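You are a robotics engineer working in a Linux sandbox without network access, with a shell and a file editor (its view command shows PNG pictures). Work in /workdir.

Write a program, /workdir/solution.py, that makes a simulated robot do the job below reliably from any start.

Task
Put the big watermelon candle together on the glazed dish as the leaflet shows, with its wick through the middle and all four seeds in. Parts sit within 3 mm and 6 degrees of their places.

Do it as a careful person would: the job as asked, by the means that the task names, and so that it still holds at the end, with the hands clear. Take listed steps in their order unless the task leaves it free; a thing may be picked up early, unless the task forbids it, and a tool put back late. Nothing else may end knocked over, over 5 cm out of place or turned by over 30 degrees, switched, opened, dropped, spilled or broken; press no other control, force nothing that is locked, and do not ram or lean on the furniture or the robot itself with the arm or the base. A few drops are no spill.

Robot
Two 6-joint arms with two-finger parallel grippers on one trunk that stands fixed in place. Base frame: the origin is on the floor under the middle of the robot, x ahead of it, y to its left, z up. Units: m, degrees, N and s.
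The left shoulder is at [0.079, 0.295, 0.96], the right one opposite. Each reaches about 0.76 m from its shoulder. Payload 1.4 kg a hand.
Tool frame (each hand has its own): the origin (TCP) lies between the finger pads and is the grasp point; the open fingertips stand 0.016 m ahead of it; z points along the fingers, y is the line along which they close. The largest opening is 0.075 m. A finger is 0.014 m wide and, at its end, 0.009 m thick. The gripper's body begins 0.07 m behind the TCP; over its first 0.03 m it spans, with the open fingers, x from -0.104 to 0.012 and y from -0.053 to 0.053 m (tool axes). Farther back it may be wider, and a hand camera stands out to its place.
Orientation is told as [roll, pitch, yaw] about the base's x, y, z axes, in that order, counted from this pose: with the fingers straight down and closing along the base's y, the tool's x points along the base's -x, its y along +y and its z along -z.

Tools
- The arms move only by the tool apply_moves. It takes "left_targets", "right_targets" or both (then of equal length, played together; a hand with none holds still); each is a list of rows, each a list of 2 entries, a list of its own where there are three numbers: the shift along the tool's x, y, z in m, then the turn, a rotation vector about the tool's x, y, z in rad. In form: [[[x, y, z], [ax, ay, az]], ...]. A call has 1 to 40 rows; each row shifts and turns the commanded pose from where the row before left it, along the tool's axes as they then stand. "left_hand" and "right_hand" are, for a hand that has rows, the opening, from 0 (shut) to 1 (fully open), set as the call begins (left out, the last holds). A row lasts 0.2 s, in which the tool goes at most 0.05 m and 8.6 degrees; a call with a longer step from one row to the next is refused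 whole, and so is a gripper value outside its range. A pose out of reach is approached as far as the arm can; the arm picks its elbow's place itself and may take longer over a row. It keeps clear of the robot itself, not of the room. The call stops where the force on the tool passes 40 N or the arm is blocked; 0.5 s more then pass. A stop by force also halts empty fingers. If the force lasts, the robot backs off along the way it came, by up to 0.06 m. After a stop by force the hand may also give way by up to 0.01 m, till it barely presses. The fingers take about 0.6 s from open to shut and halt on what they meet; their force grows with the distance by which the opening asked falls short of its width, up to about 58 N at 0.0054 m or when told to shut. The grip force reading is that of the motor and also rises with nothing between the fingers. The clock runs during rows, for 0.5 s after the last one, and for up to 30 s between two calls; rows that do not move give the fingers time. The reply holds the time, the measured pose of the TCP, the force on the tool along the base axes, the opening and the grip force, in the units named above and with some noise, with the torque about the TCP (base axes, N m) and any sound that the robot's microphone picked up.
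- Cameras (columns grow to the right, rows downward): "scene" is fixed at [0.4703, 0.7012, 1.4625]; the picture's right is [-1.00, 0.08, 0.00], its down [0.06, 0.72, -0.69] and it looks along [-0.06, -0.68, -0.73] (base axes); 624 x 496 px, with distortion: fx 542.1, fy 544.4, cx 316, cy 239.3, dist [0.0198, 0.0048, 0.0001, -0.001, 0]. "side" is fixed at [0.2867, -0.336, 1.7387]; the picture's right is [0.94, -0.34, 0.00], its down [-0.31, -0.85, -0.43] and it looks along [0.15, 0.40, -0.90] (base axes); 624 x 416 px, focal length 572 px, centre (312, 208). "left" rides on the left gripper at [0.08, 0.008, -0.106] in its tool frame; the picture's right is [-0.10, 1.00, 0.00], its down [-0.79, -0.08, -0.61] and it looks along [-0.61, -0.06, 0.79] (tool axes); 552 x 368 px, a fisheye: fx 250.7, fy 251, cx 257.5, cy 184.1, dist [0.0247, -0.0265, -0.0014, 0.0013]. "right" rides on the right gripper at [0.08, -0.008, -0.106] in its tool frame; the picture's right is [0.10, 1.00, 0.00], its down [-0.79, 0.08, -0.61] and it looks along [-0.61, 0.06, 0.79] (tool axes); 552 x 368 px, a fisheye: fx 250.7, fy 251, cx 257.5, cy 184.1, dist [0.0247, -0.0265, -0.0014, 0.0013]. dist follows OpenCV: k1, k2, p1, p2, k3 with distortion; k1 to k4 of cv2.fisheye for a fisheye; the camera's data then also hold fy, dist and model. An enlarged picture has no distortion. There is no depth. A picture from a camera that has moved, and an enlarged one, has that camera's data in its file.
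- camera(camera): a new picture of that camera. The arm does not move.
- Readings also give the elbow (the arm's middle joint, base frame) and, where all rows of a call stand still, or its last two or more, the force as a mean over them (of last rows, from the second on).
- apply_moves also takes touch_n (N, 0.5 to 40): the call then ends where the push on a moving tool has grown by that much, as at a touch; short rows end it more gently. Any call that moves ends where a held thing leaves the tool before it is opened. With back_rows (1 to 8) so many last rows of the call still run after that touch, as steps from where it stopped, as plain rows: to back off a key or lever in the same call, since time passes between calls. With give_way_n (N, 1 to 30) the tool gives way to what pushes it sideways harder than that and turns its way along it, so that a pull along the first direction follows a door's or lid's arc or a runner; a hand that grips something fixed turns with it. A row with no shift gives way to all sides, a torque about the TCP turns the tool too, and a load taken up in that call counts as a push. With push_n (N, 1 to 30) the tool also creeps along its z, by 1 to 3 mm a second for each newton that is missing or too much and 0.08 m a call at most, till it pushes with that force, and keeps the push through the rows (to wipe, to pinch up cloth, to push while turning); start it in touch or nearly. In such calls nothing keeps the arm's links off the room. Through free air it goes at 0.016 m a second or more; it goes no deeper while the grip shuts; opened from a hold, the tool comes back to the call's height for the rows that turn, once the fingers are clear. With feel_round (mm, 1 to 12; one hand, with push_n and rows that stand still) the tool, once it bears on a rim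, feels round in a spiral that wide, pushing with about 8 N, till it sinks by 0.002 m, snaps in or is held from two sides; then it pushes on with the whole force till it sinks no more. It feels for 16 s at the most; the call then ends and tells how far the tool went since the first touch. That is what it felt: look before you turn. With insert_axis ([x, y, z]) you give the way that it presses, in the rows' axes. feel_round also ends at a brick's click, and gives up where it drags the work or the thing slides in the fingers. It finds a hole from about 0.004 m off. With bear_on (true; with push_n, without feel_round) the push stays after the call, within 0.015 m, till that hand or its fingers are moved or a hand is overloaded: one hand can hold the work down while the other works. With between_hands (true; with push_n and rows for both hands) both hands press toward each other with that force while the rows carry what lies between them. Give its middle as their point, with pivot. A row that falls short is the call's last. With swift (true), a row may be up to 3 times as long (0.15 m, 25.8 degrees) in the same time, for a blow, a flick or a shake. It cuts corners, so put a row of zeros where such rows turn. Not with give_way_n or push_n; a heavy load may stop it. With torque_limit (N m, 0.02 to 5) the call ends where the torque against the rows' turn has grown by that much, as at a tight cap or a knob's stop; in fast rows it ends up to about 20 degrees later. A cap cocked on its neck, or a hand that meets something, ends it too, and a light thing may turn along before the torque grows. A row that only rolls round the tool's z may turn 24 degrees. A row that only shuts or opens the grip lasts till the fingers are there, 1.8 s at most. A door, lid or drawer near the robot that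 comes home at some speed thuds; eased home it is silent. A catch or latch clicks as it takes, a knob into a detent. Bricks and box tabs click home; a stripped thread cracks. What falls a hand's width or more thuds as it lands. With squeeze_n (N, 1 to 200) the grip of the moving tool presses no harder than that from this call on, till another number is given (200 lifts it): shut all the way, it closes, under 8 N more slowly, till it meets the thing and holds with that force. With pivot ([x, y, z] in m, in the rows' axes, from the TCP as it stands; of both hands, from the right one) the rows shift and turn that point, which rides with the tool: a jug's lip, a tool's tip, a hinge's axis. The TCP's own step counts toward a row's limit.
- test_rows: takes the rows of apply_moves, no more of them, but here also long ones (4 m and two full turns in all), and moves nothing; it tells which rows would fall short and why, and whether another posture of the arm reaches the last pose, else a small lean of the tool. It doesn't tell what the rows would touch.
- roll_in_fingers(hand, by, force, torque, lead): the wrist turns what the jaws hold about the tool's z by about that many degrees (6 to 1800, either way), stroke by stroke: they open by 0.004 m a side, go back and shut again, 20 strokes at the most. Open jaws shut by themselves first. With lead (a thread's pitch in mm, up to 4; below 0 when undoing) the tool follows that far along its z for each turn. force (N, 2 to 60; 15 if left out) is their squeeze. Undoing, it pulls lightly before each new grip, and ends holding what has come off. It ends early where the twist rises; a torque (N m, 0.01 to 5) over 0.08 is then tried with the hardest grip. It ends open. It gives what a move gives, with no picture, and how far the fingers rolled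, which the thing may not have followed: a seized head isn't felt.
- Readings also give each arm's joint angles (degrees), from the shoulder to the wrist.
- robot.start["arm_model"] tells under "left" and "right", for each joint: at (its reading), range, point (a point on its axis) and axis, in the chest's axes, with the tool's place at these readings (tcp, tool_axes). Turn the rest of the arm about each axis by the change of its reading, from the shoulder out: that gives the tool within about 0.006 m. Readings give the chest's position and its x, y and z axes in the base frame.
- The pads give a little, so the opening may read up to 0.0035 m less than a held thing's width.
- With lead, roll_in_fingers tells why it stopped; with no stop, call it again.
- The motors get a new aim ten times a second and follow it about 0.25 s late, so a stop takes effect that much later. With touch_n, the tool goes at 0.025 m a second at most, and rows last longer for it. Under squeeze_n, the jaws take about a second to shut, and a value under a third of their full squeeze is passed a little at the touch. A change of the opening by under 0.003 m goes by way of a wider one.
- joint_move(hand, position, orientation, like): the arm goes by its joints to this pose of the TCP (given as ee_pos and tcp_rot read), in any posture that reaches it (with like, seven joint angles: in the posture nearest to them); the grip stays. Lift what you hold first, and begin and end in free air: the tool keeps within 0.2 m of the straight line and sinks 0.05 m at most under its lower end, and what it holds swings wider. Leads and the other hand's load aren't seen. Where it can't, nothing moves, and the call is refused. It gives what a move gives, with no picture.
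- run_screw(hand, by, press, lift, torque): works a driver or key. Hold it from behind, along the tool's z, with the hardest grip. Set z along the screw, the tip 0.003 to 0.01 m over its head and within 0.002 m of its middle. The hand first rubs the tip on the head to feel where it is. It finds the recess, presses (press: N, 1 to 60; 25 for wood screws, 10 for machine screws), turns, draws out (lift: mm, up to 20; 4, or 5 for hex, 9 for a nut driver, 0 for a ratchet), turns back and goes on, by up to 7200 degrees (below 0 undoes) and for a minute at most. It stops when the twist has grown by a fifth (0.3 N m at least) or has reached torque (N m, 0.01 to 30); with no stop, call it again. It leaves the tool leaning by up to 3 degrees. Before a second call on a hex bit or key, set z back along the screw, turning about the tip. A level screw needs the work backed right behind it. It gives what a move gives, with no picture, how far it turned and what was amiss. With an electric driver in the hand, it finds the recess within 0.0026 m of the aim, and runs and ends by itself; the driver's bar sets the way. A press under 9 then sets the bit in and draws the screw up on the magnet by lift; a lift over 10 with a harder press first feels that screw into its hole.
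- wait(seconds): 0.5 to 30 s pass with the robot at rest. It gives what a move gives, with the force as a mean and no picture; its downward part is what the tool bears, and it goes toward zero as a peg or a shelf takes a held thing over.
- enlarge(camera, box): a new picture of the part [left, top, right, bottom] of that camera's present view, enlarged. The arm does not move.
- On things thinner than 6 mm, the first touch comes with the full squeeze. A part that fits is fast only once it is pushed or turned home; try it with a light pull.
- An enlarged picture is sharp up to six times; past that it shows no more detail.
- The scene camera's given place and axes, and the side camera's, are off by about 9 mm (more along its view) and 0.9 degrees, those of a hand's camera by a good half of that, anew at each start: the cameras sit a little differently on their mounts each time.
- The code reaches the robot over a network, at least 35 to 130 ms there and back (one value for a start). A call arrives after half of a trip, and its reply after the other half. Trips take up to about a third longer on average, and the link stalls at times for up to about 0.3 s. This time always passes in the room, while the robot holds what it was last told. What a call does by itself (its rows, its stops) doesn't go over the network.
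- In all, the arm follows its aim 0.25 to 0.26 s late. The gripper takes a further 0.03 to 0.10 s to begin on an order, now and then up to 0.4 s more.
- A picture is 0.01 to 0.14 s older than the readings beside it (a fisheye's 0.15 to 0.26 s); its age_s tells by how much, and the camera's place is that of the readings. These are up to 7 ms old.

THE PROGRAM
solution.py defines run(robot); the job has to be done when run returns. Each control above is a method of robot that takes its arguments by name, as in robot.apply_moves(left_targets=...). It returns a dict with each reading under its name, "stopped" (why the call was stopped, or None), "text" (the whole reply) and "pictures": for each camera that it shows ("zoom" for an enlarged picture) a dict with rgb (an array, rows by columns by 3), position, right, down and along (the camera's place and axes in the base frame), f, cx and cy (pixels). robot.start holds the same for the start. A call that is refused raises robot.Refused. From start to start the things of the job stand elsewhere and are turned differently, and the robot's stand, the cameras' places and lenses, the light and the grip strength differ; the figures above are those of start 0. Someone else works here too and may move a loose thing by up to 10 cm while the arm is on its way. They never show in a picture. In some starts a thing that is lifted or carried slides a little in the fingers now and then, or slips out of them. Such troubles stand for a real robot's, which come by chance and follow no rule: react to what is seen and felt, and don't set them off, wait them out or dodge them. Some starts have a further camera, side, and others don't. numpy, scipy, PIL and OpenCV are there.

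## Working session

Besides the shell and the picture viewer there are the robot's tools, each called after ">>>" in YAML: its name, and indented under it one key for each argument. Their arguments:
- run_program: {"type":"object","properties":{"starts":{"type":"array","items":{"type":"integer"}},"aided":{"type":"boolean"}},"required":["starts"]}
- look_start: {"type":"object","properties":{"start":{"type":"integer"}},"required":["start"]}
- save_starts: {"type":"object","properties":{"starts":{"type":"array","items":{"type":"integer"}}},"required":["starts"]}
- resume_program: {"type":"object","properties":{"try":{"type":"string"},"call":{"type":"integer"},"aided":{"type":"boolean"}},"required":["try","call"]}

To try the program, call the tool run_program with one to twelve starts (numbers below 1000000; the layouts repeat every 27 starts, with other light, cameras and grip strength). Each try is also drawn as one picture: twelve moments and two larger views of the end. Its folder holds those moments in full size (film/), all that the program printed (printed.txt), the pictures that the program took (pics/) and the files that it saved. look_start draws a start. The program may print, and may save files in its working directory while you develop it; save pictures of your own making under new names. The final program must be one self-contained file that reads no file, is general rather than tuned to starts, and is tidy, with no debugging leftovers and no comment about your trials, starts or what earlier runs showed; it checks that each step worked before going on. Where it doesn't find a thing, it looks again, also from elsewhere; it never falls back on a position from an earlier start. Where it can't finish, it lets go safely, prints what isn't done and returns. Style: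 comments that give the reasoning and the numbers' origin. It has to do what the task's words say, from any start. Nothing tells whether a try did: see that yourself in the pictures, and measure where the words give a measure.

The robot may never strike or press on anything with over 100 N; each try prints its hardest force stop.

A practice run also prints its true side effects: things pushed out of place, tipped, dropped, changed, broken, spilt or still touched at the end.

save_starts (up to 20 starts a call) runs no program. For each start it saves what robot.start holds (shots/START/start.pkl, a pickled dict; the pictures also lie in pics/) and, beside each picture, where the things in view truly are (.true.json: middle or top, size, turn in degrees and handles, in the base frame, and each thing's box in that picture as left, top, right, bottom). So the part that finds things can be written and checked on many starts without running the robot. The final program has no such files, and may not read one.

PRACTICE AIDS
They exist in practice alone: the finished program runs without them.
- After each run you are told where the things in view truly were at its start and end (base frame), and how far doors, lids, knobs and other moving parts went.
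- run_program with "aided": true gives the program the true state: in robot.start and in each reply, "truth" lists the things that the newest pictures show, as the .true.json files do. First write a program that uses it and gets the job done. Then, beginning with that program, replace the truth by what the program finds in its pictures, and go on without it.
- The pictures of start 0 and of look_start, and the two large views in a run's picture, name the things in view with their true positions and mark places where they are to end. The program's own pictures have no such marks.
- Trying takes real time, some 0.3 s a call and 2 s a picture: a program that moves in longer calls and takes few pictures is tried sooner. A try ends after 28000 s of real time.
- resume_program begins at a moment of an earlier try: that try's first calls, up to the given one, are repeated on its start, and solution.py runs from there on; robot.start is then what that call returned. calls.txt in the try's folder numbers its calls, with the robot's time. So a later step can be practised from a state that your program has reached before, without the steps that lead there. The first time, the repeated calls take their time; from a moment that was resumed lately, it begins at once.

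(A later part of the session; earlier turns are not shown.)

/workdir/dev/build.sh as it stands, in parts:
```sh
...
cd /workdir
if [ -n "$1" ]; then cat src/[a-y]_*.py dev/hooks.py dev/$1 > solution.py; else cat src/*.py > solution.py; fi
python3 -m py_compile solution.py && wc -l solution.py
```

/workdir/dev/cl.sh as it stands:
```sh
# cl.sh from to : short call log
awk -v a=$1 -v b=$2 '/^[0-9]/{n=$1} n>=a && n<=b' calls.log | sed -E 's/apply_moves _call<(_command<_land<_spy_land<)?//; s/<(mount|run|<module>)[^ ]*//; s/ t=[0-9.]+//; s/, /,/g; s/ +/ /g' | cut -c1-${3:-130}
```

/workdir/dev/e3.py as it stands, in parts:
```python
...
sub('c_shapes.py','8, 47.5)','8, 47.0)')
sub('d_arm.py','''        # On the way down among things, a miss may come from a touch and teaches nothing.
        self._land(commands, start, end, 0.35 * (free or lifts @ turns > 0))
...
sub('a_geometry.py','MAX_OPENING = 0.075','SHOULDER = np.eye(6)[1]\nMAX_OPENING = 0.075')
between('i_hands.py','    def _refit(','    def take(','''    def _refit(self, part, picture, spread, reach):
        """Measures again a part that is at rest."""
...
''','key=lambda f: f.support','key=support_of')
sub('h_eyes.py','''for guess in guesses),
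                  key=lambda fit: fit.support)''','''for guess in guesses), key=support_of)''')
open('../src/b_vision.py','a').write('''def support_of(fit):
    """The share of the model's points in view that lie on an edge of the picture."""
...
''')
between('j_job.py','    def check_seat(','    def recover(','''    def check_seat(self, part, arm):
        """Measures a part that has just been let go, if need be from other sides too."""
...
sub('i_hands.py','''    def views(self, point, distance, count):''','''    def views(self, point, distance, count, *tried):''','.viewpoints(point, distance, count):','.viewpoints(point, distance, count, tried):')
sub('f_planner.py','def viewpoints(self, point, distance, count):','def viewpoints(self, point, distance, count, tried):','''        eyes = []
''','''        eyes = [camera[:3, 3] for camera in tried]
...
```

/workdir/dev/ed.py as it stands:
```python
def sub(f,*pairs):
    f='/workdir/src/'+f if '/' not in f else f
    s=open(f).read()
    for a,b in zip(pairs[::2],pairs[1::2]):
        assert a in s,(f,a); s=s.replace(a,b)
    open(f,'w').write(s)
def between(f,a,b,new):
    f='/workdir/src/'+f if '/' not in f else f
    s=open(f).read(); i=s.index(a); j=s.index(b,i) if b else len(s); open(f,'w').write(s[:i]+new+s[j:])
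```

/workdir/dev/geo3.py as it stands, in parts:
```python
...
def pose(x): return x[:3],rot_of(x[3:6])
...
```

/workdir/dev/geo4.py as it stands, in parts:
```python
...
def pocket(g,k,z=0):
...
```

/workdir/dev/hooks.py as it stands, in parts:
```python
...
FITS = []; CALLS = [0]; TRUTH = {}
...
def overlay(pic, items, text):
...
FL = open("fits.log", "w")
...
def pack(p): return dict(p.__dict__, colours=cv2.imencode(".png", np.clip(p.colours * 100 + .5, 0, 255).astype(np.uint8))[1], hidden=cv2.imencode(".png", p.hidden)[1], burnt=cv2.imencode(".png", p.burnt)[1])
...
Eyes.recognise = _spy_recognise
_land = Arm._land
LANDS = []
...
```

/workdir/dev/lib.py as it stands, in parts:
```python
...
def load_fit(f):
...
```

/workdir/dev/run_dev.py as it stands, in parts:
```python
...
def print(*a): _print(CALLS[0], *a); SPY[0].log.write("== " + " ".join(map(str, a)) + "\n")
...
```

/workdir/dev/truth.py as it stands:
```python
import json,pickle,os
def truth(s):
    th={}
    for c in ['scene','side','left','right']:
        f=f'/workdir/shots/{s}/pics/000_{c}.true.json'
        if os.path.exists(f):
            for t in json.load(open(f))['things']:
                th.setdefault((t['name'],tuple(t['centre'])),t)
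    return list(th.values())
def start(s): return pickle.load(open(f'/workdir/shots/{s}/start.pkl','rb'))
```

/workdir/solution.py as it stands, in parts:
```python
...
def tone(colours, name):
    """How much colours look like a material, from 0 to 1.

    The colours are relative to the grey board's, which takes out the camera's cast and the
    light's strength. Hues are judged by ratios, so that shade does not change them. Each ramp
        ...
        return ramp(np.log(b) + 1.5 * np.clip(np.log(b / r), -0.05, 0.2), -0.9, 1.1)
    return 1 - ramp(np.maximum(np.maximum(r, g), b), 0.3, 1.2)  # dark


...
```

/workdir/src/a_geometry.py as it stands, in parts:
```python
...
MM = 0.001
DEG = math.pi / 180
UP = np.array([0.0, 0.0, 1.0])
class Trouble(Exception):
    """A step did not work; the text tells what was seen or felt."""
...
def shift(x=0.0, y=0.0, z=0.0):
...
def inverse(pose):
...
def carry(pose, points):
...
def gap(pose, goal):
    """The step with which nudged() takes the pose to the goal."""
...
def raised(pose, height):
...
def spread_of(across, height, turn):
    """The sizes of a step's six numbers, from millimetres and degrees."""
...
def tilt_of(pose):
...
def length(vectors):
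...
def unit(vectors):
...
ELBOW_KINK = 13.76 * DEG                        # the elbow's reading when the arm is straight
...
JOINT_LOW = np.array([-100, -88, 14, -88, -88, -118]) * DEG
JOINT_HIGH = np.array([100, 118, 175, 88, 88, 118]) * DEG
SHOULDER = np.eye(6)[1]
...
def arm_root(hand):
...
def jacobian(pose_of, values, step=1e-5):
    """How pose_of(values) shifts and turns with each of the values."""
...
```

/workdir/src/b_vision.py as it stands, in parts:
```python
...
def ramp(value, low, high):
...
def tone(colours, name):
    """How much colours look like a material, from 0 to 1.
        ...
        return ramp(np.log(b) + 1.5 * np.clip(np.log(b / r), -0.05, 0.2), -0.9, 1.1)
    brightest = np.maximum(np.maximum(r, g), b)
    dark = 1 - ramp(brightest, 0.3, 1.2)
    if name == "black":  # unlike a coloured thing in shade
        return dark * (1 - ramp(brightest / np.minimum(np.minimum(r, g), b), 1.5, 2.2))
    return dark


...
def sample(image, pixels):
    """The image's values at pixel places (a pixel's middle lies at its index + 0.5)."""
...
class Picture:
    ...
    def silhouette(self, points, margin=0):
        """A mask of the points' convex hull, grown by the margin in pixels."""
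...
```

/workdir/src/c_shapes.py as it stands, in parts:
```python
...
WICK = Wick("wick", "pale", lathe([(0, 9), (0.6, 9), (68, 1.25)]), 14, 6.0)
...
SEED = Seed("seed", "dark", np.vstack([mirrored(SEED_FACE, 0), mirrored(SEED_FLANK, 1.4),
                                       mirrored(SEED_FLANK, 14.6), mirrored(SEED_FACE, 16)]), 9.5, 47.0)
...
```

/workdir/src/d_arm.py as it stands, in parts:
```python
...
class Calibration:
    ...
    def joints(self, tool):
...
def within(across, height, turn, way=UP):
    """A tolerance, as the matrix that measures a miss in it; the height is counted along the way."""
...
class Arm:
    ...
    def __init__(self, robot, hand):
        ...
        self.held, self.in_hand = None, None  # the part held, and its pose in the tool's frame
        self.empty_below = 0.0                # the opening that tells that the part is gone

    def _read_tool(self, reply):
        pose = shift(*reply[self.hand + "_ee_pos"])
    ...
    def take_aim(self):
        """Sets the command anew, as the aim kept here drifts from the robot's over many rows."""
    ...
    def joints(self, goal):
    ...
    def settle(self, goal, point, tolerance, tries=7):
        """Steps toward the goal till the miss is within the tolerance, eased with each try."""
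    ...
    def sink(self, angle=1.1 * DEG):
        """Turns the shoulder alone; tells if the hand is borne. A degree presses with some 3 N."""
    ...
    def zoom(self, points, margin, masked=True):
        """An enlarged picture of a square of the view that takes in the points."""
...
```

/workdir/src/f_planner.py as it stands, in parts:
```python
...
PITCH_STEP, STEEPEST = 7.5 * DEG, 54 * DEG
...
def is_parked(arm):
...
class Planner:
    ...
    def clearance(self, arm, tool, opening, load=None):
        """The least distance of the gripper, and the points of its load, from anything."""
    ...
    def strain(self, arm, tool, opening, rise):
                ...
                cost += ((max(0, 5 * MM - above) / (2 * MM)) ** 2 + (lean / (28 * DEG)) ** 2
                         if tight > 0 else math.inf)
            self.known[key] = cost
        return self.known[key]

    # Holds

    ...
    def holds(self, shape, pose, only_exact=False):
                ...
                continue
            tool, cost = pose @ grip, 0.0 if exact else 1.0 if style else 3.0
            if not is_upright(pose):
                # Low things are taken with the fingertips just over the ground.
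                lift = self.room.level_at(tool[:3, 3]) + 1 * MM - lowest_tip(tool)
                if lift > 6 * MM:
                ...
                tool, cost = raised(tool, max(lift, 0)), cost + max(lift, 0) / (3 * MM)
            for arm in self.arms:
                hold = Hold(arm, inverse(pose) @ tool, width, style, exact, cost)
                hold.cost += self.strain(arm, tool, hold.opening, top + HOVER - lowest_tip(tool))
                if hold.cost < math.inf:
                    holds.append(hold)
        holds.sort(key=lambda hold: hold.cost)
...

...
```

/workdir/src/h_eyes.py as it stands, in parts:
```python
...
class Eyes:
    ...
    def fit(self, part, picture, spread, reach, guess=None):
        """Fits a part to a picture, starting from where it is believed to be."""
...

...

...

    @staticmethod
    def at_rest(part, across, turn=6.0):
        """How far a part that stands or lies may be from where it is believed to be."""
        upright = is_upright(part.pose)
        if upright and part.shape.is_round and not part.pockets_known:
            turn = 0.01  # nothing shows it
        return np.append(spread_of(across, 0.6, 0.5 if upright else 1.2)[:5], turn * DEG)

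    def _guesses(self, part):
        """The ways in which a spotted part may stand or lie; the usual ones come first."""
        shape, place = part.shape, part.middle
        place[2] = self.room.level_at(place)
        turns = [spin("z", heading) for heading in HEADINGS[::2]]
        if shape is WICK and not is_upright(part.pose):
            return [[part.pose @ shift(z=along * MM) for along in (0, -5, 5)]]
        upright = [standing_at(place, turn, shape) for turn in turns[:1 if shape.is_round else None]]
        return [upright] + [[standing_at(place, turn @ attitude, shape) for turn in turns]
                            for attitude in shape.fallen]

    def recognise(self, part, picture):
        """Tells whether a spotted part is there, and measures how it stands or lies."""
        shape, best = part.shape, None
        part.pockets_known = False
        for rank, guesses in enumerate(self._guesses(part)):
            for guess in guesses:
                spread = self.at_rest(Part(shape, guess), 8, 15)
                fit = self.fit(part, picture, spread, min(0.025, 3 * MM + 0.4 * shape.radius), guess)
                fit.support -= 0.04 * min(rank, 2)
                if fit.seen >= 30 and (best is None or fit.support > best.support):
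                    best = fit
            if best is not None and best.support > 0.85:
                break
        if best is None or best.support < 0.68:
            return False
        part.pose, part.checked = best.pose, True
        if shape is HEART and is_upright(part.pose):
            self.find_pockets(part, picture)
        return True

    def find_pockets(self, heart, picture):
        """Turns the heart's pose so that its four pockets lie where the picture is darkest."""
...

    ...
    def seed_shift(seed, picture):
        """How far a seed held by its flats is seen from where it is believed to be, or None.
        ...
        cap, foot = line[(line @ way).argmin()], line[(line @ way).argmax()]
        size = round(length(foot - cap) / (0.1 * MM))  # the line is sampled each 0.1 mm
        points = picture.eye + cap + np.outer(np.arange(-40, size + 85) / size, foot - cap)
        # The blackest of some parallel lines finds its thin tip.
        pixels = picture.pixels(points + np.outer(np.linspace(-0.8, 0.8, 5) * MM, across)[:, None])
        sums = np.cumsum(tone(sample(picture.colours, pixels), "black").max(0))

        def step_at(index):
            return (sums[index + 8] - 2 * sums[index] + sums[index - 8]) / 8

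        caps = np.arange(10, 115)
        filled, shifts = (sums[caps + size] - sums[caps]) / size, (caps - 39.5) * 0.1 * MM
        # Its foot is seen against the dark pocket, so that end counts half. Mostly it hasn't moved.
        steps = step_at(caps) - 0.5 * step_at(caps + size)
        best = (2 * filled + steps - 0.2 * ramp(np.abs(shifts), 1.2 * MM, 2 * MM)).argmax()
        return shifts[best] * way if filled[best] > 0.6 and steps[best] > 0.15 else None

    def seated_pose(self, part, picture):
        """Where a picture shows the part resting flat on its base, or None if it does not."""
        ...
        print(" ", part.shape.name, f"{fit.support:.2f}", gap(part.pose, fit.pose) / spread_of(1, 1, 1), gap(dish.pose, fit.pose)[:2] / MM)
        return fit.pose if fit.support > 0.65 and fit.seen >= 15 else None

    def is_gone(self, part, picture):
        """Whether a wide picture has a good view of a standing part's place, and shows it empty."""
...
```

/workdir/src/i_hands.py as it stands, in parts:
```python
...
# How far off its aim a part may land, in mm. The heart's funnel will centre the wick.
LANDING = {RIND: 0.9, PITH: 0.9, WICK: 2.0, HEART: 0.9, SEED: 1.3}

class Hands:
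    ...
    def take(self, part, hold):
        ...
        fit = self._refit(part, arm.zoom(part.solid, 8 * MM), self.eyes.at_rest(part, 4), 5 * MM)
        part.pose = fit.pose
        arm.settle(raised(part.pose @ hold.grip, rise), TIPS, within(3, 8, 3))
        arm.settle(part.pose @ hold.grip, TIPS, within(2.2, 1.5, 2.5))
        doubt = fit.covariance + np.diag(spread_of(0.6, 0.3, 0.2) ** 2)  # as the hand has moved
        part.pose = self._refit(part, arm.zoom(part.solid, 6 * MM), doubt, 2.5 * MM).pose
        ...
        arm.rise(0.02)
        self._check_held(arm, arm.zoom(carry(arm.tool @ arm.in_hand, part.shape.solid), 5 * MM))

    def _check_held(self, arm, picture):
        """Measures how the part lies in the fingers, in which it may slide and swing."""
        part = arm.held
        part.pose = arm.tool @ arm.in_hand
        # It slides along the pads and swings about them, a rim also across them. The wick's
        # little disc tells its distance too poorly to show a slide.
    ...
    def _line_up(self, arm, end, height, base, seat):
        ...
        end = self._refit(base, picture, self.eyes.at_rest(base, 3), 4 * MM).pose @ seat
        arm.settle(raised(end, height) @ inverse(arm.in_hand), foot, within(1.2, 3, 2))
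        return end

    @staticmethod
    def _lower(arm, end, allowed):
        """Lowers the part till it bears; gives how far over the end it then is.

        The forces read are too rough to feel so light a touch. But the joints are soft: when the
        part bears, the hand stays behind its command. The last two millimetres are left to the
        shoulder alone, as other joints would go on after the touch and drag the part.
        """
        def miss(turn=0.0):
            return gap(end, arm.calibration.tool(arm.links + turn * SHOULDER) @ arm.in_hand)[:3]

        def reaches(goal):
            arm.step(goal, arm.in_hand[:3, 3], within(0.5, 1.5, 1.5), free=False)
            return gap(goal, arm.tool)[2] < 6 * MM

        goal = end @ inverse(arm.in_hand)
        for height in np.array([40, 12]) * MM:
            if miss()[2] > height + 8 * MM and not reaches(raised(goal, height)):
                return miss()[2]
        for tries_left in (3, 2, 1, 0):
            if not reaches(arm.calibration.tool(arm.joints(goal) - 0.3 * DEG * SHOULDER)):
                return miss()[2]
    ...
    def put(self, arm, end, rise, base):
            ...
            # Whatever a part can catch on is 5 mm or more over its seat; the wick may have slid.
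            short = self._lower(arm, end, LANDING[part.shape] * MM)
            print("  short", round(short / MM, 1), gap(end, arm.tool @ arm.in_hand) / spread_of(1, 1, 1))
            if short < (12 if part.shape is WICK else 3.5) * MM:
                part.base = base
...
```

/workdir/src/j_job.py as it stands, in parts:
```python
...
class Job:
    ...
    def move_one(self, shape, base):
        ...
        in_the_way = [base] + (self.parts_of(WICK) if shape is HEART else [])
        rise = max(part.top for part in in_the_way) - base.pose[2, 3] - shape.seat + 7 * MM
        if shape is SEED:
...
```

View /tmp/m.png

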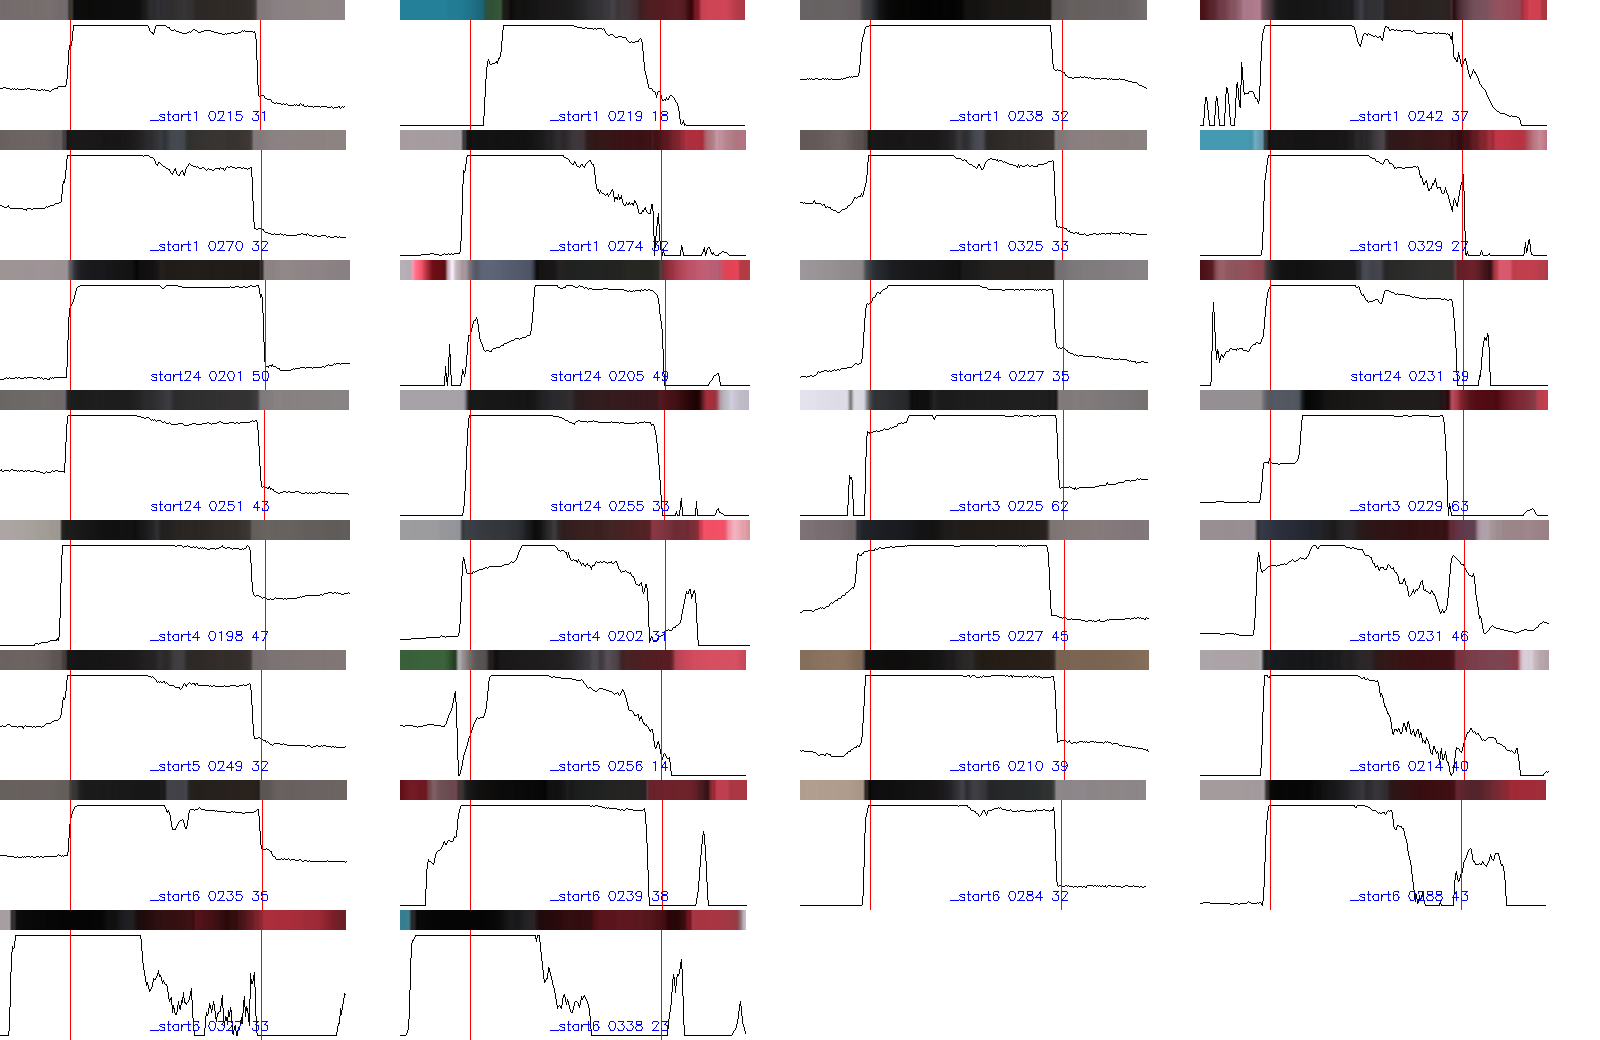

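```bash
cd /workdir/dev; python3 - <<'E'
from ed import *
between('h_eyes.py','        size = round(length(foot - cap)','    def seated_pose','''        size = round(length(foot - cap) / (0.1 * MM))  # the line is sampled each 0.1 mm
        points = picture.eye + cap + np.outer(np.arange(-80, size + 85) / size, foot - cap)
        # The darkest of some parallel lines finds its thin tip.
        pixels = picture.pixels(points + np.outer(np.linspace(-0.8, 0.8, 5) * MM, across)[:, None])
        sums = np.cumsum(np.log(sample(picture.colours, pixels).max(-1).min(0) + 0.1))

        def step_at(index):
            return (sums[index + 8] - 2 * sums[index] + sums[index - 8]) / 8

        # Seen from its tip, its glossy foot mirrors the ground and counts for little.
        caps = np.arange(10, 155)
        steps = (0.3 if ray @ seed.pose[:3, 0] < 0 else 1) * step_at(caps + size) - step_at(caps)
        shifts = (caps - 79.5) * 0.1 * MM
        best = (steps - 0.2 * ramp(np.abs(shifts), 1.2 * MM, 2 * MM)).argmax()  # mostly it stays
        return shifts[best] * way if steps[best] > 0.35 else None

''')
sub('b_vision.py','''    brightest = np.maximum(np.maximum(r, g), b)
    dark = 1 - ramp(brightest, 0.3, 1.2)
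    if name == "black":  # unlike a coloured thing in shade
        return dark * (1 - ramp(brightest / np.minimum(np.minimum(r, g), b), 1.5, 2.2))
    return dark
''','''    return 1 - ramp(np.maximum(np.maximum(r, g), b), 0.3, 1.2)  # dark
''')
E
OMP_NUM_THREADS=1 python3 s6.py
```

```text
_start1 0215 [0.1 0.1 0.1] | _start1 0219 [3.3 3.3 3.3]
_start1 0238 [-1.  -1.1 -1.1] | _start1 0242 [-0.8 -0.9 -0.9]
_start1 0270 [-0.5 -0.8 -0.7] | _start1 0274 [-0.7 -0.8 -0.8]
_start1 0325 [-0.3 -0.4 -0.4] | _start1 0329 [-0.6 -0.7 -0.6]
start24 0201 [-0.2 -0.3 -0.3] | start24 0205 [ 6.3 -0.6 -0.4]
start24 0227 [-0.8 -0.9 -0.9] | start24 0231 [-0.5 -0.7 -0.6]
start24 0251 [-0.4 -0.5 -0.5] | start24 0255 [-0.3 -0.4 -0.4]
_start3 0225 [-0.5 -0.6 -0.6] | _start3 0229 [3.2 3.1 3.1]
_start4 0198 [-0.9 -1.  -1. ] | _start4 0202 [-0.9 -1.  -1. ]
_start5 0227 [-1.4 -1.5 -1.5] | _start5 0231 [-1.4 -1.5 -1.5]
_start5 0249 [-0.4 -0.6 -0.5] | _start5 0256 [1.7 1.8 1.8]
_start6 0210 [-0.6 -0.7 -0.7] | _start6 0214 [-0.7 -0.8 -0.8]
_start6 0235 [-0.1 -0.3 -0.2] | _start6 0239 [-1.2 -1.4 -1.3]
_start6 0284 [-0.5 -0.6 -0.6] | _start6 0288 [-0.3 -0.5 -0.4]
_start6 0327 [-5.8 -5.8 -5.5] | _start6 0338 [-5.9 -5.8 -5.8]
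```

```bash
cd /workdir/dev; python3 - <<'E'
from ed import *
between('h_eyes.py','        # Seen from its tip, its glossy foot','    def seated_pose','''        # It is glossy: seen from its tip the foot mirrors the ground, else the cap may mirror the
        # lamp. The foot is looked for within 0.6 mm, as the seed may have swung a little.
        caps = np.arange(10, 150)
        feet = np.max([step_at(caps + size + more) - 0.03 * abs(more) for more in range(-6, 7)], 0)
        steps = (0.3 if ray @ seed.pose[:3, 0] < 0 else 1.5) * feet - step_at(caps)
        shifts = (caps - 79.5) * 0.1 * MM
        best = (steps - 0.2 * ramp(np.abs(shifts), 1.2 * MM, 2 * MM)).argmax()  # mostly it stays
        return shifts[best] * way if steps[best] > 0.35 else None

''')
E
OMP_NUM_THREADS=1 python3 s6.py
```

```text
_start1 0215 [0.2 0.2 0.1] | _start1 0219 [3.3 3.3 2.9]
_start1 0238 [-0.9 -1.  -1. ] | _start1 0242 [-0.7 -0.9 -0.9]
_start1 0270 [-0.4 -0.6 -0.5] | _start1 0274 [-0.7 -0.8 -0.8]
_start1 0325 [-0.3 -0.4 -0.4] | _start1 0329 [-0.6 -0.7 -0.6]
start24 0201 [-0.2 -0.3 -0.3] | start24 0205 [ 6.3 -0.6 -0.4]
start24 0227 [-0.7 -0.8 -0.7] | start24 0231 [2.9 2.9 2.9]
start24 0251 [-0.4 -0.5 -0.5] | start24 0255 [-0.3 -0.4 -0.4]
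_start3 0225 [-0.5 -0.6 -0.6] | _start3 0229 [ 3.2 -1.1 -1.1]
_start4 0198 [-0.9 -1.  -1. ] | _start4 0202 [-0.9 -1.  -1. ]
_start5 0227 [-1.3 -1.5 -1.5] | _start5 0231 [-1.4 -1.5 -1.5]
_start5 0249 [-0.4 -0.5 -0.5] | _start5 0256 [1.7 1.8 1.8]
_start6 0210 [-0.5 -0.6 -0.7] | _start6 0214 [-0.7 -0.8 -0.8]
_start6 0235 [-0.1 -0.2 -0.2] | _start6 0239 [-1.2 -1.3 -1.3]
_start6 0284 [-0.5 -0.6 -0.5] | _start6 0288 [-0.3 -0.4 -0.3]
_start6 0327 [-5.8 -5.8 -5.8] | _start6 0338 [-5.9 -5.8 -5.8]
```

```bash
cd /workdir/dev; python3 - <<'E'
from ed import *
between('h_eyes.py','        sums = np.cumsum(np.log(sample(picture.colours, pixels)','    def seated_pose','''        colours = sample(picture.colours, pixels) + 0.1
        light = np.log(colours.max(-1).min(0))
        black = (tone(colours - 0.1, "dark") * (1 - ramp(colours.max(-1) / colours.min(-1), 1.5, 2.2))).max(0)

        def mean(values, first, count):
            sums = np.cumsum(values)
            return (sums[first + count] - sums[first]) / count

        # It is glossy: seen from its tip, its foot mirrors the ground, so only the cap's end tells.
        # Seen from behind, the cap may mirror the lamp, but the rest is black, unlike the pocket.
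        caps = np.arange(10, 155)
        score = mean(light, caps - 8, 8) - mean(light, caps, 8)
        if ray @ seed.pose[:3, 0] > 0:
            score = (np.minimum(score, 0.5) + mean(black, caps + size - 25, 25)
                     - mean(black, caps + size, 15) + 2 * (mean(black, caps, size) - 0.8))
        shifts = (caps - 79.5) * 0.1 * MM
        best = (score - 0.2 * ramp(np.abs(shifts), 1.2 * MM, 2 * MM)).argmax()  # mostly it stays
        return shifts[best] * way if score[best] > 0.3 else None

''')
E
OMP_NUM_THREADS=1 python3 s6.py
```

```text
_start1 0215 [0.2 0.2 0.2] | _start1 0219 [3.2 3.3 3.3]Traceback (most recent call last):
  File "/workdir/dev/s6.py", line 17, in <module>
    d=Eyes.seed_shift(Part(SEED,shift(*-up*s*MM)@g),p); S.append(np.nan if d is None else d@up/MM-s)
  File "/workdir/src/h_eyes.py", line 195, in seed_shift
    - mean(black, caps + size, 15) + 2 * (mean(black, caps, size) - 0.8))
      ~~~~^^^^^^^^^^^^^^^^^^^^^^^^
  File "/workdir/src/h_eyes.py", line 187, in mean
    return (sums[first + count] - sums[first]) / count
            ~~~~^^^^^^^^^^^^^^^
IndexError: index 357 is out of bounds for axis 0 with size 357
```

```bash
cd /workdir/dev; sed -i 's/np.arange(-80, size + 85)/np.arange(-80, size + 95)/' ../src/h_eyes.py; OMP_NUM_THREADS=1 python3 s6.py
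```

```text
_start1 0215 [0.2 0.2 0.2] | _start1 0219 [3.2 3.3 3.3]
_start1 0238 [-1.  -1.1 -1.1] | _start1 0242 [-0.8 -1.  -0.9]
_start1 0270 [-0.4 -0.6 -0.5] | _start1 0274 [-0.7 -0.8 -0.8]
_start1 0325 [-0.2 -0.4 -0.4] | _start1 0329 [-0.6 -0.7 -0.6]
start24 0201 [-0.1 -0.3 -0.2] | start24 0205 [-0.2 -0.4 -0.3]
start24 0227 [-0.8 -0.9 -0.9] | start24 0231 [-0.7 -0.9 -0.8]
start24 0251 [-0.4 -0.5 -0.5] | start24 0255 [-0.3 -0.4 -0.4]
_start3 0225 [-0.5 -0.7 -0.6] | _start3 0229 [-1.  -1.1 -1.1]
_start4 0198 [-0.9 -1.  -1. ] | _start4 0202 [-0.9 -1.  -1. ]
_start5 0227 [-1.3 -1.4 -1.4] | _start5 0231 [-1.4 -1.5 -1.5]
_start5 0249 [-0.4 -0.5 -0.4] | _start5 0256 [1.7 1.8 1.8]
_start6 0210 [-0.5 -0.6 -0.7] | _start6 0214 [-0.7 -0.8 -0.8]
_start6 0235 [-0.1 -0.4 -0.3] | _start6 0239 [-1.4 -1.5 -1.5]
_start6 0284 [-0.5 -0.6 -0.5] | _start6 0288 [-0.3 -0.4 -0.3]
_start6 0327 [-5.8 -5.8 -5.5] | _start6 0338 [-5.8 -5.8 -5.7]
```

```bash
cd /workdir/dev; cat > s8.py <<'E'
from lib import *
for f in sorted(glob.glob('../runs/02*/fit_*seed_recognise.pkl')):
    F=load_fit(f); p=F['pics'][0]
    if not F['ok']: continue
    m=(p.silhouette(carry(F['pose'],SEED.solid))>0)&(p.hidden==0)
    c=p.colours[m]; b=c.max(1)
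    T=[t for t in F['truth'] if 'seed' in t['name']]
    d=min([length(np.array(t['centre'])-carry(F['pose'],SEED.middle)) for t in T],default=1)
    print(f[8:36],f'{tilt_of(F["pose"])/DEG:3.0f} d{d/MM:4.0f}',np.percentile(b,[10,25,50,75]), np.median(c,0))
E
OMP_NUM_THREADS=1 python3 s8.py; grep -h "slipped" ../runs/*/printed.txt | sort | uniq -c
```

```text
022_start1/fit_0195_0183_see   0 d   5 [0.23 0.25 0.33 0.36] [0.32 0.31 0.32]
022_start1/fit_0198_0244_see   1 d   5 [0.26 0.3  0.38 0.42] [0.37 0.36 0.37]
022_start1/fit_0201_0305_see   1 d   5 [0.2  0.24 0.29 0.31] [0.28 0.26 0.27]
022_start1/fit_0204_0366_see   0 d   4 [0.21 0.22 0.25 0.28] [0.25 0.23 0.24]
022_start1/fit_0257_0400_see   0 d   5 [0.23 0.28 0.36 0.51] [0.35 0.34 0.34]
022_start1/fit_0314_0553_see   1 d   5 [0.21 0.24 0.28 0.3 ] [0.28 0.26 0.25]
022_start24/fit_0181_0144_se   0 d   5 [0.25 0.27 0.28 0.34] [0.28 0.27 0.27]
022_start24/fit_0184_0157_se   0 d   4 [0.25 0.26 0.3  0.34] [0.3  0.28 0.28]
022_start24/fit_0187_0170_se   0 d   3 [0.25 0.28 0.33 0.36] [0.33 0.32 0.31]
022_start24/fit_0190_0231_se   0 d   3 [0.27 0.3  0.34 0.4 ] [0.34 0.32 0.32]
022_start24/fit_0484_1253_se   1 d 142 [0.46 0.53 0.64 1.15] [0.64 0.56 0.53]
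022_start24/fit_0502_1381_se   1 d 141 [0.43 0.51 0.63 1.15] [0.63 0.58 0.56]
022_start24/fit_0519_1509_se   1 d 142 [0.47 0.57 0.7  1.25] [0.7  0.64 0.62]
022_start24/fit_0536_1637_se   1 d 142 [0.42 0.5  0.62 1.12] [0.62 0.57 0.54]
022_start24/fit_0553_1765_se   1 d 142 [0.45 0.54 0.67 1.2 ] [0.67 0.61 0.59]
022_start24/fit_0570_1893_se   1 d 142 [0.39 0.48 0.59 1.07] [0.59 0.54 0.52]
022_start3/fit_0191_0097_see   1 d  10 [0.23 0.27 0.3  0.35] [0.29 0.28 0.27]
022_start3/fit_0194_0158_see   1 d  11 [0.25 0.29 0.32 0.35] [0.31 0.3  0.31]
022_start3/fit_0211_0345_see   1 d  12 [0.2  0.21 0.27 0.33] [0.26 0.24 0.23]
022_start3/fit_0214_0358_see   0 d   9 [0.14 0.15 0.19 0.29] [0.19 0.18 0.18]
022_start3/fit_0262_0429_see   0 d  10 [0.22 0.23 0.33 0.36] [0.29 0.3  0.31]
022_start4/fit_0175_0271_see   0 d  14 [0.22 0.25 0.29 0.35] [0.29 0.28 0.29]
022_start4/fit_0178_0332_see   0 d  16 [0.2  0.23 0.28 0.31] [0.28 0.26 0.26]
022_start4/fit_0181_0393_see   1 d  15 [0.22 0.25 0.33 0.37] [0.33 0.32 0.33]
022_start4/fit_0185_0406_see   1 d  17 [0.15 0.17 0.2  0.27] [0.19 0.19 0.18]
022_start5/fit_0200_0101_see   0 d  15 [0.22 0.23 0.26 0.32] [0.25 0.24 0.26]
022_start5/fit_0205_0114_see   1 d  16 [0.22 0.23 0.26 0.33] [0.25 0.24 0.26]
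022_start5/fit_0213_0175_see   1 d  16 [0.25 0.27 0.3  0.34] [0.3  0.28 0.25]
022_start5/fit_0216_0188_see   1 d  17 [0.23 0.25 0.28 0.3 ] [0.28 0.26 0.25]
022_start6/fit_0164_0095_see   1 d   6 [0.24 0.27 0.35 0.39] [0.34 0.33 0.32]
022_start6/fit_0167_0108_see   1 d   6 [0.26 0.28 0.37 0.41] [0.35 0.34 0.35]
022_start6/fit_0194_0417_see   1 d   6 [0.21 0.23 0.29 0.36] [0.29 0.26 0.25]
022_start6/fit_0197_0430_see   1 d   5 [0.25 0.27 0.31 0.35] [0.3  0.27 0.24]
022_start6/fit_0272_0512_see   1 d   6 [0.22 0.24 0.25 0.35] [0.25 0.24 0.24]
      1 66 the rind slipped out of the fingers
      1 96 the rind slipped out of the fingers
```

```bash
cd /workdir/runs; grep -l "slipped" */printed.txt; for r in $(grep -l "slipped" */printed.txt | cut -d/ -f1); do n=$(grep slipped $r/printed.txt | head -1 | cut -d' ' -f1); echo $r $n; (cd $r; sh ../../dev/cl.sh $((n-6)) $((n+1)) 190); done; ls 022_start1 | grep -v fit_ | head -30; head -30 022_start1/calls.txt
```

```text
019_start4/printed.txt
019_start4 66
60 step<settle left n=12 p=[0.5176,0.3682,0.7939] F=[-1.4,-0.3,0.4] w=0.0256 g=0.1 
 turn 0.0 0.0 0.7 -0.7 0.0 -0.7 miss 0.08 -0.04 -0.12 0.06 -0.07 -0.00 mm [0.5 0.6 0.9]
61 enlarge zoom<take<move_one<_spy_move<build 
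62 open_to<take<move_one<_spy_move<build left n=3 p=[0.5176,0.3684,0.794] F=[-1.7,-0.2,-0.7] w=0.0087 g=29.7 
63 step<rise left n=13 p=[0.5156,0.3672,0.805] F=[1.6,0.6,-2.1] w=0.0087 g=29.5 
 turn 0.0 -2.6 0.0 1.9 0.0 0.2 miss -0.03 1.31 -0.21 -0.17 -0.07 0.04 mm [-1.5 -0.9 -9.2]
64 enlarge zoom<take<move_one<_spy_move<build 
65 glide<_travel left n=9 p=[0.5149,0.3684,0.8578] F=[4.7,1.7,-0.6] w=0.0087 g=29.9 
 turn -0.0 -3.6 -7.4 11.0 0.1 -0.0 miss -0.02 1.05 -0.26 0.02 0.52 -0.19 mm [-1. 1.1 -7.5]
66 glide<_travel left n=18 p=[0.4256,0.1598,0.8739] F=[-2.7,1.6,0.1] w=0.0001 g=35.6 stopped in row 12 (left hand): the held thing left the tool; the commanded pose is now the measured one 
== the rind slipped out of the fingers
67 open_to<withdraw<recover<_spy_recover<build left n=3 p=[0.4261,0.1634,0.8741] F=[-3.5,0.7,-0.6] w=0.0101 g=0.1 
calls.log
calls.txt
ck_0051.pkl
ck_0077.pkl
ck_0084.pkl
ck_0087.pkl
ck_0131.pkl
ck_0160.pkl
ck_0189.pkl
ck_0226.pkl
ck_0242.pkl
ck_0251.pkl
ck_0286.pkl
ck_0295.pkl
ck_0341.pkl
ck_0342.pkl
ck_0343.pkl
ck_0344.pkl
ck_0345.pkl
ck_0346.pkl
ck_0347.pkl
film
film.png
fits.log
lands.pkl
pics
printed.txt
solution.py
survey.pkl
1 0.8 s joint_move
2 2.0 s apply_moves
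3 5.6 s apply_moves
4 6.4 s joint_move
5 7.6 s apply_moves
6 11.3 s apply_moves
7 14.9 s apply_moves
8 15.0 s camera
9 17.2 s apply_moves
10 19.7 s apply_moves
11 19.7 s camera
12 19.9 s enlarge
13 20.2 s camera
14 24.3 s apply_moves
15 24.4 s camera
16 30.0 s apply_moves
17 30.1 s camera
18 34.8 s apply_moves
19 34.9 s camera
20 39.4 s apply_moves
21 39.4 s camera
22 44.2 s apply_moves
23 44.2 s camera
24 48.9 s apply_moves
25 49.0 s camera
26 56.3 s apply_moves
27 56.3 s camera
28 61.0 s apply_moves
29 61.0 s camera
30 62.5 s apply_moves
```

```bash
cd /workdir/dev; python3 - <<'E'
from ed import *
sub('d_arm.py','''        self.empty_below = 0.0                # the opening that tells that the part is gone
''','''        self.empty_below = 0.0                # the opening that tells that the part is gone
        self.mishaps = []                     # where the tool was when steps failed
''')
sub('f_planner.py','''                         if tight > 0 else math.inf)
            self.known[key] = cost''','''                         if tight > 0 else math.inf)
                # What has failed once is better tried in another way.
                cost += sum(3 * math.exp(-np.sum((gap(tool, other) / spread_of(50, 80, 20)) ** 2))
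                            for other in arm.mishaps)
            self.known[key] = cost''',
'''            tool, cost = pose @ grip, 0.0 if exact else 1.0 if style else 3.0
''','''            tool, cost = pose @ grip, 0.0 if exact else 1.0 if style else 3.0
            if shape is SEED and exact:  # at this pitch the camera sees best how it lies in the fingers
                cost += ((style[0] * PITCH_STEP - 5 * DEG) / (15 * DEG)) ** 2
''')
between('f_planner.py','''    @staticmethod
    def _via(''',None,'''    @staticmethod
    def _via(arm, tool, height, pull):
        """Joints for about this pose at a height, drawn toward the shoulder as far as is needed."""
        inward = unit((arm_root(arm.hand) - tool[:3, 3]) * [1, 1, 0])
        tool = raised(tool, max(0, height - tool[2, 3]))
        for more in np.arange(0, 0.2, 0.005):
            q = arm.calibration.joints(shift(*inward * (pull + more)) @ tool)
            if q is not None and q[2] > ELBOW_KINK + 25 * DEG:  # a straighter arm follows poorly
                return np.clip(q, JOINT_LOW + 4 * DEG, JOINT_HIGH - 4 * DEG)
        return None

    def route(self, arm, goal, opening):
        """Joint angles to pass on the lowest way to the goal that keeps 2 cm from everything.

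        Low, because a part that slips out of the fingers should not fall far.
        """
        load = None
        if arm.held:
            solid = arm.held.shape.solid
            load = carry(arm.in_hand, solid[::6 if len(solid) > 50 else 1])

        def room_along(start, end):
            shares = np.linspace(0, 1, 2 + int(np.abs(end - start).max() / (2 * DEG)))
            return min(self.clearance(arm, arm.calibration.tool(start + share * (end - start)),
                                      opening, load) for share in shares)

        def exits(q, height):
            """Where to rise to from an end of the way, coming hardly nearer to anything."""
            least = min(room_along(q, q), 0.01) - 4 * MM
            vias = [self._via(arm, arm.calibration.tool(q), height, pull) for pull in (0, 0.04, -0.04, 0.09)]
            return [via for via in vias if via is not None and room_along(via, via) > 0.02
                    and room_along(q, via) > least]

        start, end = arm.links, arm.joints(goal)
        if room_along(start, end) > (3 * MM if np.abs(end - start).max() < 3 * DEG else 0.025):
            return [end]
        for height in np.arange(min(arm.tool[2, 3], goal[2, 3]) + 0.015, 1.06, 0.015):
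            for vias in itertools.product(exits(start, height)[:2], exits(end, height)[:2]):
                if room_along(*vias) > 0.02:
                    return [q for q, near in zip(vias, (start, end))
                            if np.abs(q - near).max() > 0.5 * DEG] + [end]
        raise Trouble(f"there is no free way for the {arm.hand} arm")

''')
sub('h_eyes.py','''        if best is None or best.support < 0.68:
            return False
''','''        if best is None or best.support < 0.68:
            return False
        if shape is SEED:  # the rack's holes have its outline, but are twice as light
            inside = picture.silhouette(carry(best.pose, shape.solid)) > picture.hidden
            if np.percentile(picture.colours[inside, 1], 70) > 0.7:
                return False
''')
sub('i_hands.py','''        self._check_held(arm, arm.zoom(carry(arm.tool @ arm.in_hand, part.shape.solid), 5 * MM))

    def _check_held(self, arm, picture):
        """Measures how the part lies in the fingers, in which it may slide and swing."""
        part = arm.held
        part.pose = arm.tool @ arm.in_hand
''','''        if hold.exact:
            self._check_held(arm, arm.zoom(carry(arm.tool @ arm.in_hand, part.shape.solid), 8 * MM), True)

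    def _check_held(self, arm, picture, just_taken=False):
        """Measures how the part lies in the fingers, in which it may slide and swing."""
        part = arm.held
        part.pose = arm.tool @ arm.in_hand
        if part.shape is SEED:
            part.pose = shift(*self._seed_slide(part, picture, just_taken)) @ part.pose
        else:
            part.pose = self._fit_held(arm, picture)
        arm.in_hand = inverse(arm.tool) @ part.pose

    def _seed_slide(self, seed, picture, just_taken):
        """A seed is taken up to a millimetre off the aim, and from then on can only slide down."""
        seen = self.eyes.seed_shift(seed, picture)
        if seen is None:
            return np.zeros(3)
        if length(seen) > (1.5 if just_taken else 0.8) * MM and seen[2] < 0:
            return -UP * length(seen) / max(0.4, -unit(seen)[2])
        if length(seen) > 2.5 * MM:
            raise Trouble("the seed sits askew in the fingers")
        return seen * just_taken

    def _fit_held(self, arm, picture):
        part = arm.held
''','''        part.pose = fit.pose
        arm.in_hand = inverse(arm.tool) @ fit.pose

    # Putting''','''        return fit.pose

    # Putting''',
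'''        arm.settle(raised(end, height) @ inverse(arm.in_hand), foot, within(1.2, 3, 2))
        return end
''','''        arm.settle(raised(end, height) @ inverse(arm.in_hand), foot, within(1.2, 3, 2))
        return end

    @staticmethod
    def _swing_in(arm, end):
        """Sets a seed well into its pocket, to drop the rest; gives how far over the end it is.

        The pocket has less play than the joints scatter. So the seed is first brought, by as
        many steps as it takes, onto the arc along which the shoulder alone will swing it in.
        """
        def height():
            return gap(end, arm.tool @ arm.in_hand)[2]

        # The arc is slanted. It crosses the pocket's axis where the chamfers end, 1.7 mm down,
        # and is begun 4 mm over the heart.
        q = arm.joints(raised(end, 4.8 * MM) @ inverse(arm.in_hand))
        way = jacobian(lambda q: arm.calibration.tool(q) @ arm.in_hand, q)[:3, 1]
        arm.settle(arm.calibration.tool(q + 5.7 * MM / way[2] * SHOULDER), arm.in_hand[:3, 3],
                   within(0.55, 2.2, 2.5, way), tries=16)
        for _ in range(2):
            if height() > 3.3 * MM:
                arm.sink(max(arm.RUN_UP, (2.0 * MM - height()) / way[2]))
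        return height()
''',
'''            short = self._lower(arm, end, LANDING[part.shape] * MM)
''','''            short = (self._swing_in(arm, end) if part.shape is SEED
                     else self._lower(arm, end, LANDING[part.shape] * MM))
''','''(12 if part.shape is WICK else 3.5) * MM''','''(12 if part.shape is WICK else 3.7) * MM''',
'HEART: 0.9, SEED: 1.3}','HEART: 0.9}',
'''        arm.settle(raised(end, height) @ inverse(arm.in_hand), foot, within(1.2, 3, 2))
        return end
''','''        if part.shape is not SEED:
            arm.settle(raised(end, height) @ inverse(arm.in_hand), foot, within(1.2, 3, 2))
        return end
''')
sub('j_job.py','shape.seat + 7 * MM','shape.seat + 10 * MM',
'''        for arm in self.arms:
            arm.take_aim()
            if arm.held:''','''        for arm in self.arms:
            arm.take_aim()
            if not is_parked(arm):
                arm.mishaps.append(arm.tool)
            if arm.held:''')
s=open('hooks.py').read()
s=s.replace('_land = Arm._land','''_seed_shift = Eyes.seed_shift
def _spy_shift(seed, picture):
    d = _seed_shift(seed, picture); tag = f"{CALLS[0]:04d}_{len(FITS):04d}_seed_shift"; pose = seed.pose if d is None else shift(*d) @ seed.pose
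    text = "none" if d is None else f"{-np.sign(d[2]) * length(d) / MM:.1f}"; FL.write(f"{tag} {text}\\n")
    cv2.imwrite(f"fit_{tag}.jpg", overlay(picture, [(SEED.edges, seed.pose, (255, 200, 0)), (SEED.edges, pose, (255, 0, 255))], f"{tag} {text}"))
    pickle.dump(dict(pics=[pack(picture)], guess=seed.pose, pose=pose, name="seed", truth=TRUTH.get("now")), open(f"fit_{tag}.pkl", "wb")); return d
Eyes.seed_shift = staticmethod(_spy_shift)
_land = Arm._land''',1)
open('hooks.py','w').write(s)
E
cat tr.py; sh build.sh run_dev.py; cat plan1.py | head -30
```

```text
# tr.py RUN...: true places against the dish at each seat check
from lib import *
for R in sys.argv[1:]:
    out={}
    for f in sorted(glob.glob(f'../runs/{R}/fit_*.pkl')):
        if 'seat' not in f and 'sits' not in f: continue
        T=pickle.load(open(f,'rb'))['truth']; dish=[t for t in T if 'dish' in t['name']]
        if dish: out[f.split('fit_')[1][:4]]=' '.join(f"{t['name'].split()[1 if 'melon' not in t['name'] else 2]}({(t['centre'][0]-dish[0]['centre'][0])/MM:.0f},{(t['centre'][1]-dish[0]['centre'][1])/MM:.0f},{t['centre'][2]/MM:.0f},t{t['tilt']})" for t in T if length(np.subtract(t['centre'],dish[0]['centre'])[:2])<.08 and 'dish' not in t['name'] and 'board' not in t['name'])
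    for k,v in out.items(): print(R,k,v)
2346 solution.py
from lib import *
import time
SH={'rind':RIND,'pith':PITH,'heart':HEART,'wick':WICK,'seed':SEED}
class FA:
    def __init__(s,h): s.hand=h; s.calibration=Calibration(h,np.eye(4)); s.held=None
def room_of(s):
    T=truth(s); D=[t for t in T if 'dish' in t['name']]; D=D[0]['centre'] if D else (0.385,0.08)
    room=Room(np.array([D[0]+.05,D[1],BOARD_TOP]))
    for t in T:
        k=[k for k in SH if k in t['name']]
        if k:
            sh=SH[k[0]]; R=spin('z',t['yaw']*DEG)
            if t['tilt']>5: print('tilted',t)
            room.parts.append(Part(sh,shift(*t['centre'])@R@spin('y',t['tilt']*DEG*(t['tilt']>5))@shift(z=-sh.height/2)))
    return room
def desc(T): return f"({math.degrees(bearing(T[:3,1])-math.pi/2+2*math.pi*(bearing(T[:3,1])<-math.pi/2)):.0f},{math.degrees(math.asin(-T[2,0])):.0f})"
if __name__=='__main__':
  for s in map(int,sys.argv[1:]):
    room=room_of(s); arms=[FA('left'),FA('right')]; base=room.dish; t0=time.time(); out=[]; used=[]
    for sh in (RIND,PITH,WICK,HEART,SEED,SEED,SEED,SEED):
        part=[p for p in room.parts if p.shape is sh and p.base is None][0]
        seat=base.pose@shift(z=sh.seat); seat=shift(*seat[:3,3])
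        if sh is SEED: G=[base.pose@spin('z',k*math.pi/2)@shift(HEART.POCKET_RADIUS,0,sh.seat)@spin('z',math.pi) for k in range(4)]; goals=lambda pose:[(g,0) for g in G if all(length(g[:3,3]-u)>.005 for u in used)]
        else: goals=lambda pose:[(seat@spin('z',bearing(pose[:,0])+h),0) for h in HEADINGS]
        txt=sh.name+':'
        for k in range(4):
            try: hold,end,fin=Planner(room,arms,part).transfer(goals,{RIND:.02,PITH:.047,WICK:.051,HEART:.075,SEED:.012}[sh])
            except Trouble as e: txt+=' FAIL'; end=goals(part.pose)[0][0]; part.pose=end; break
            txt+=f' {hold.arm.hand[0]}{desc(part.pose@hold.grip)}>{desc(end@hold.grip)}'; part.pose=end
            if fin: break
```

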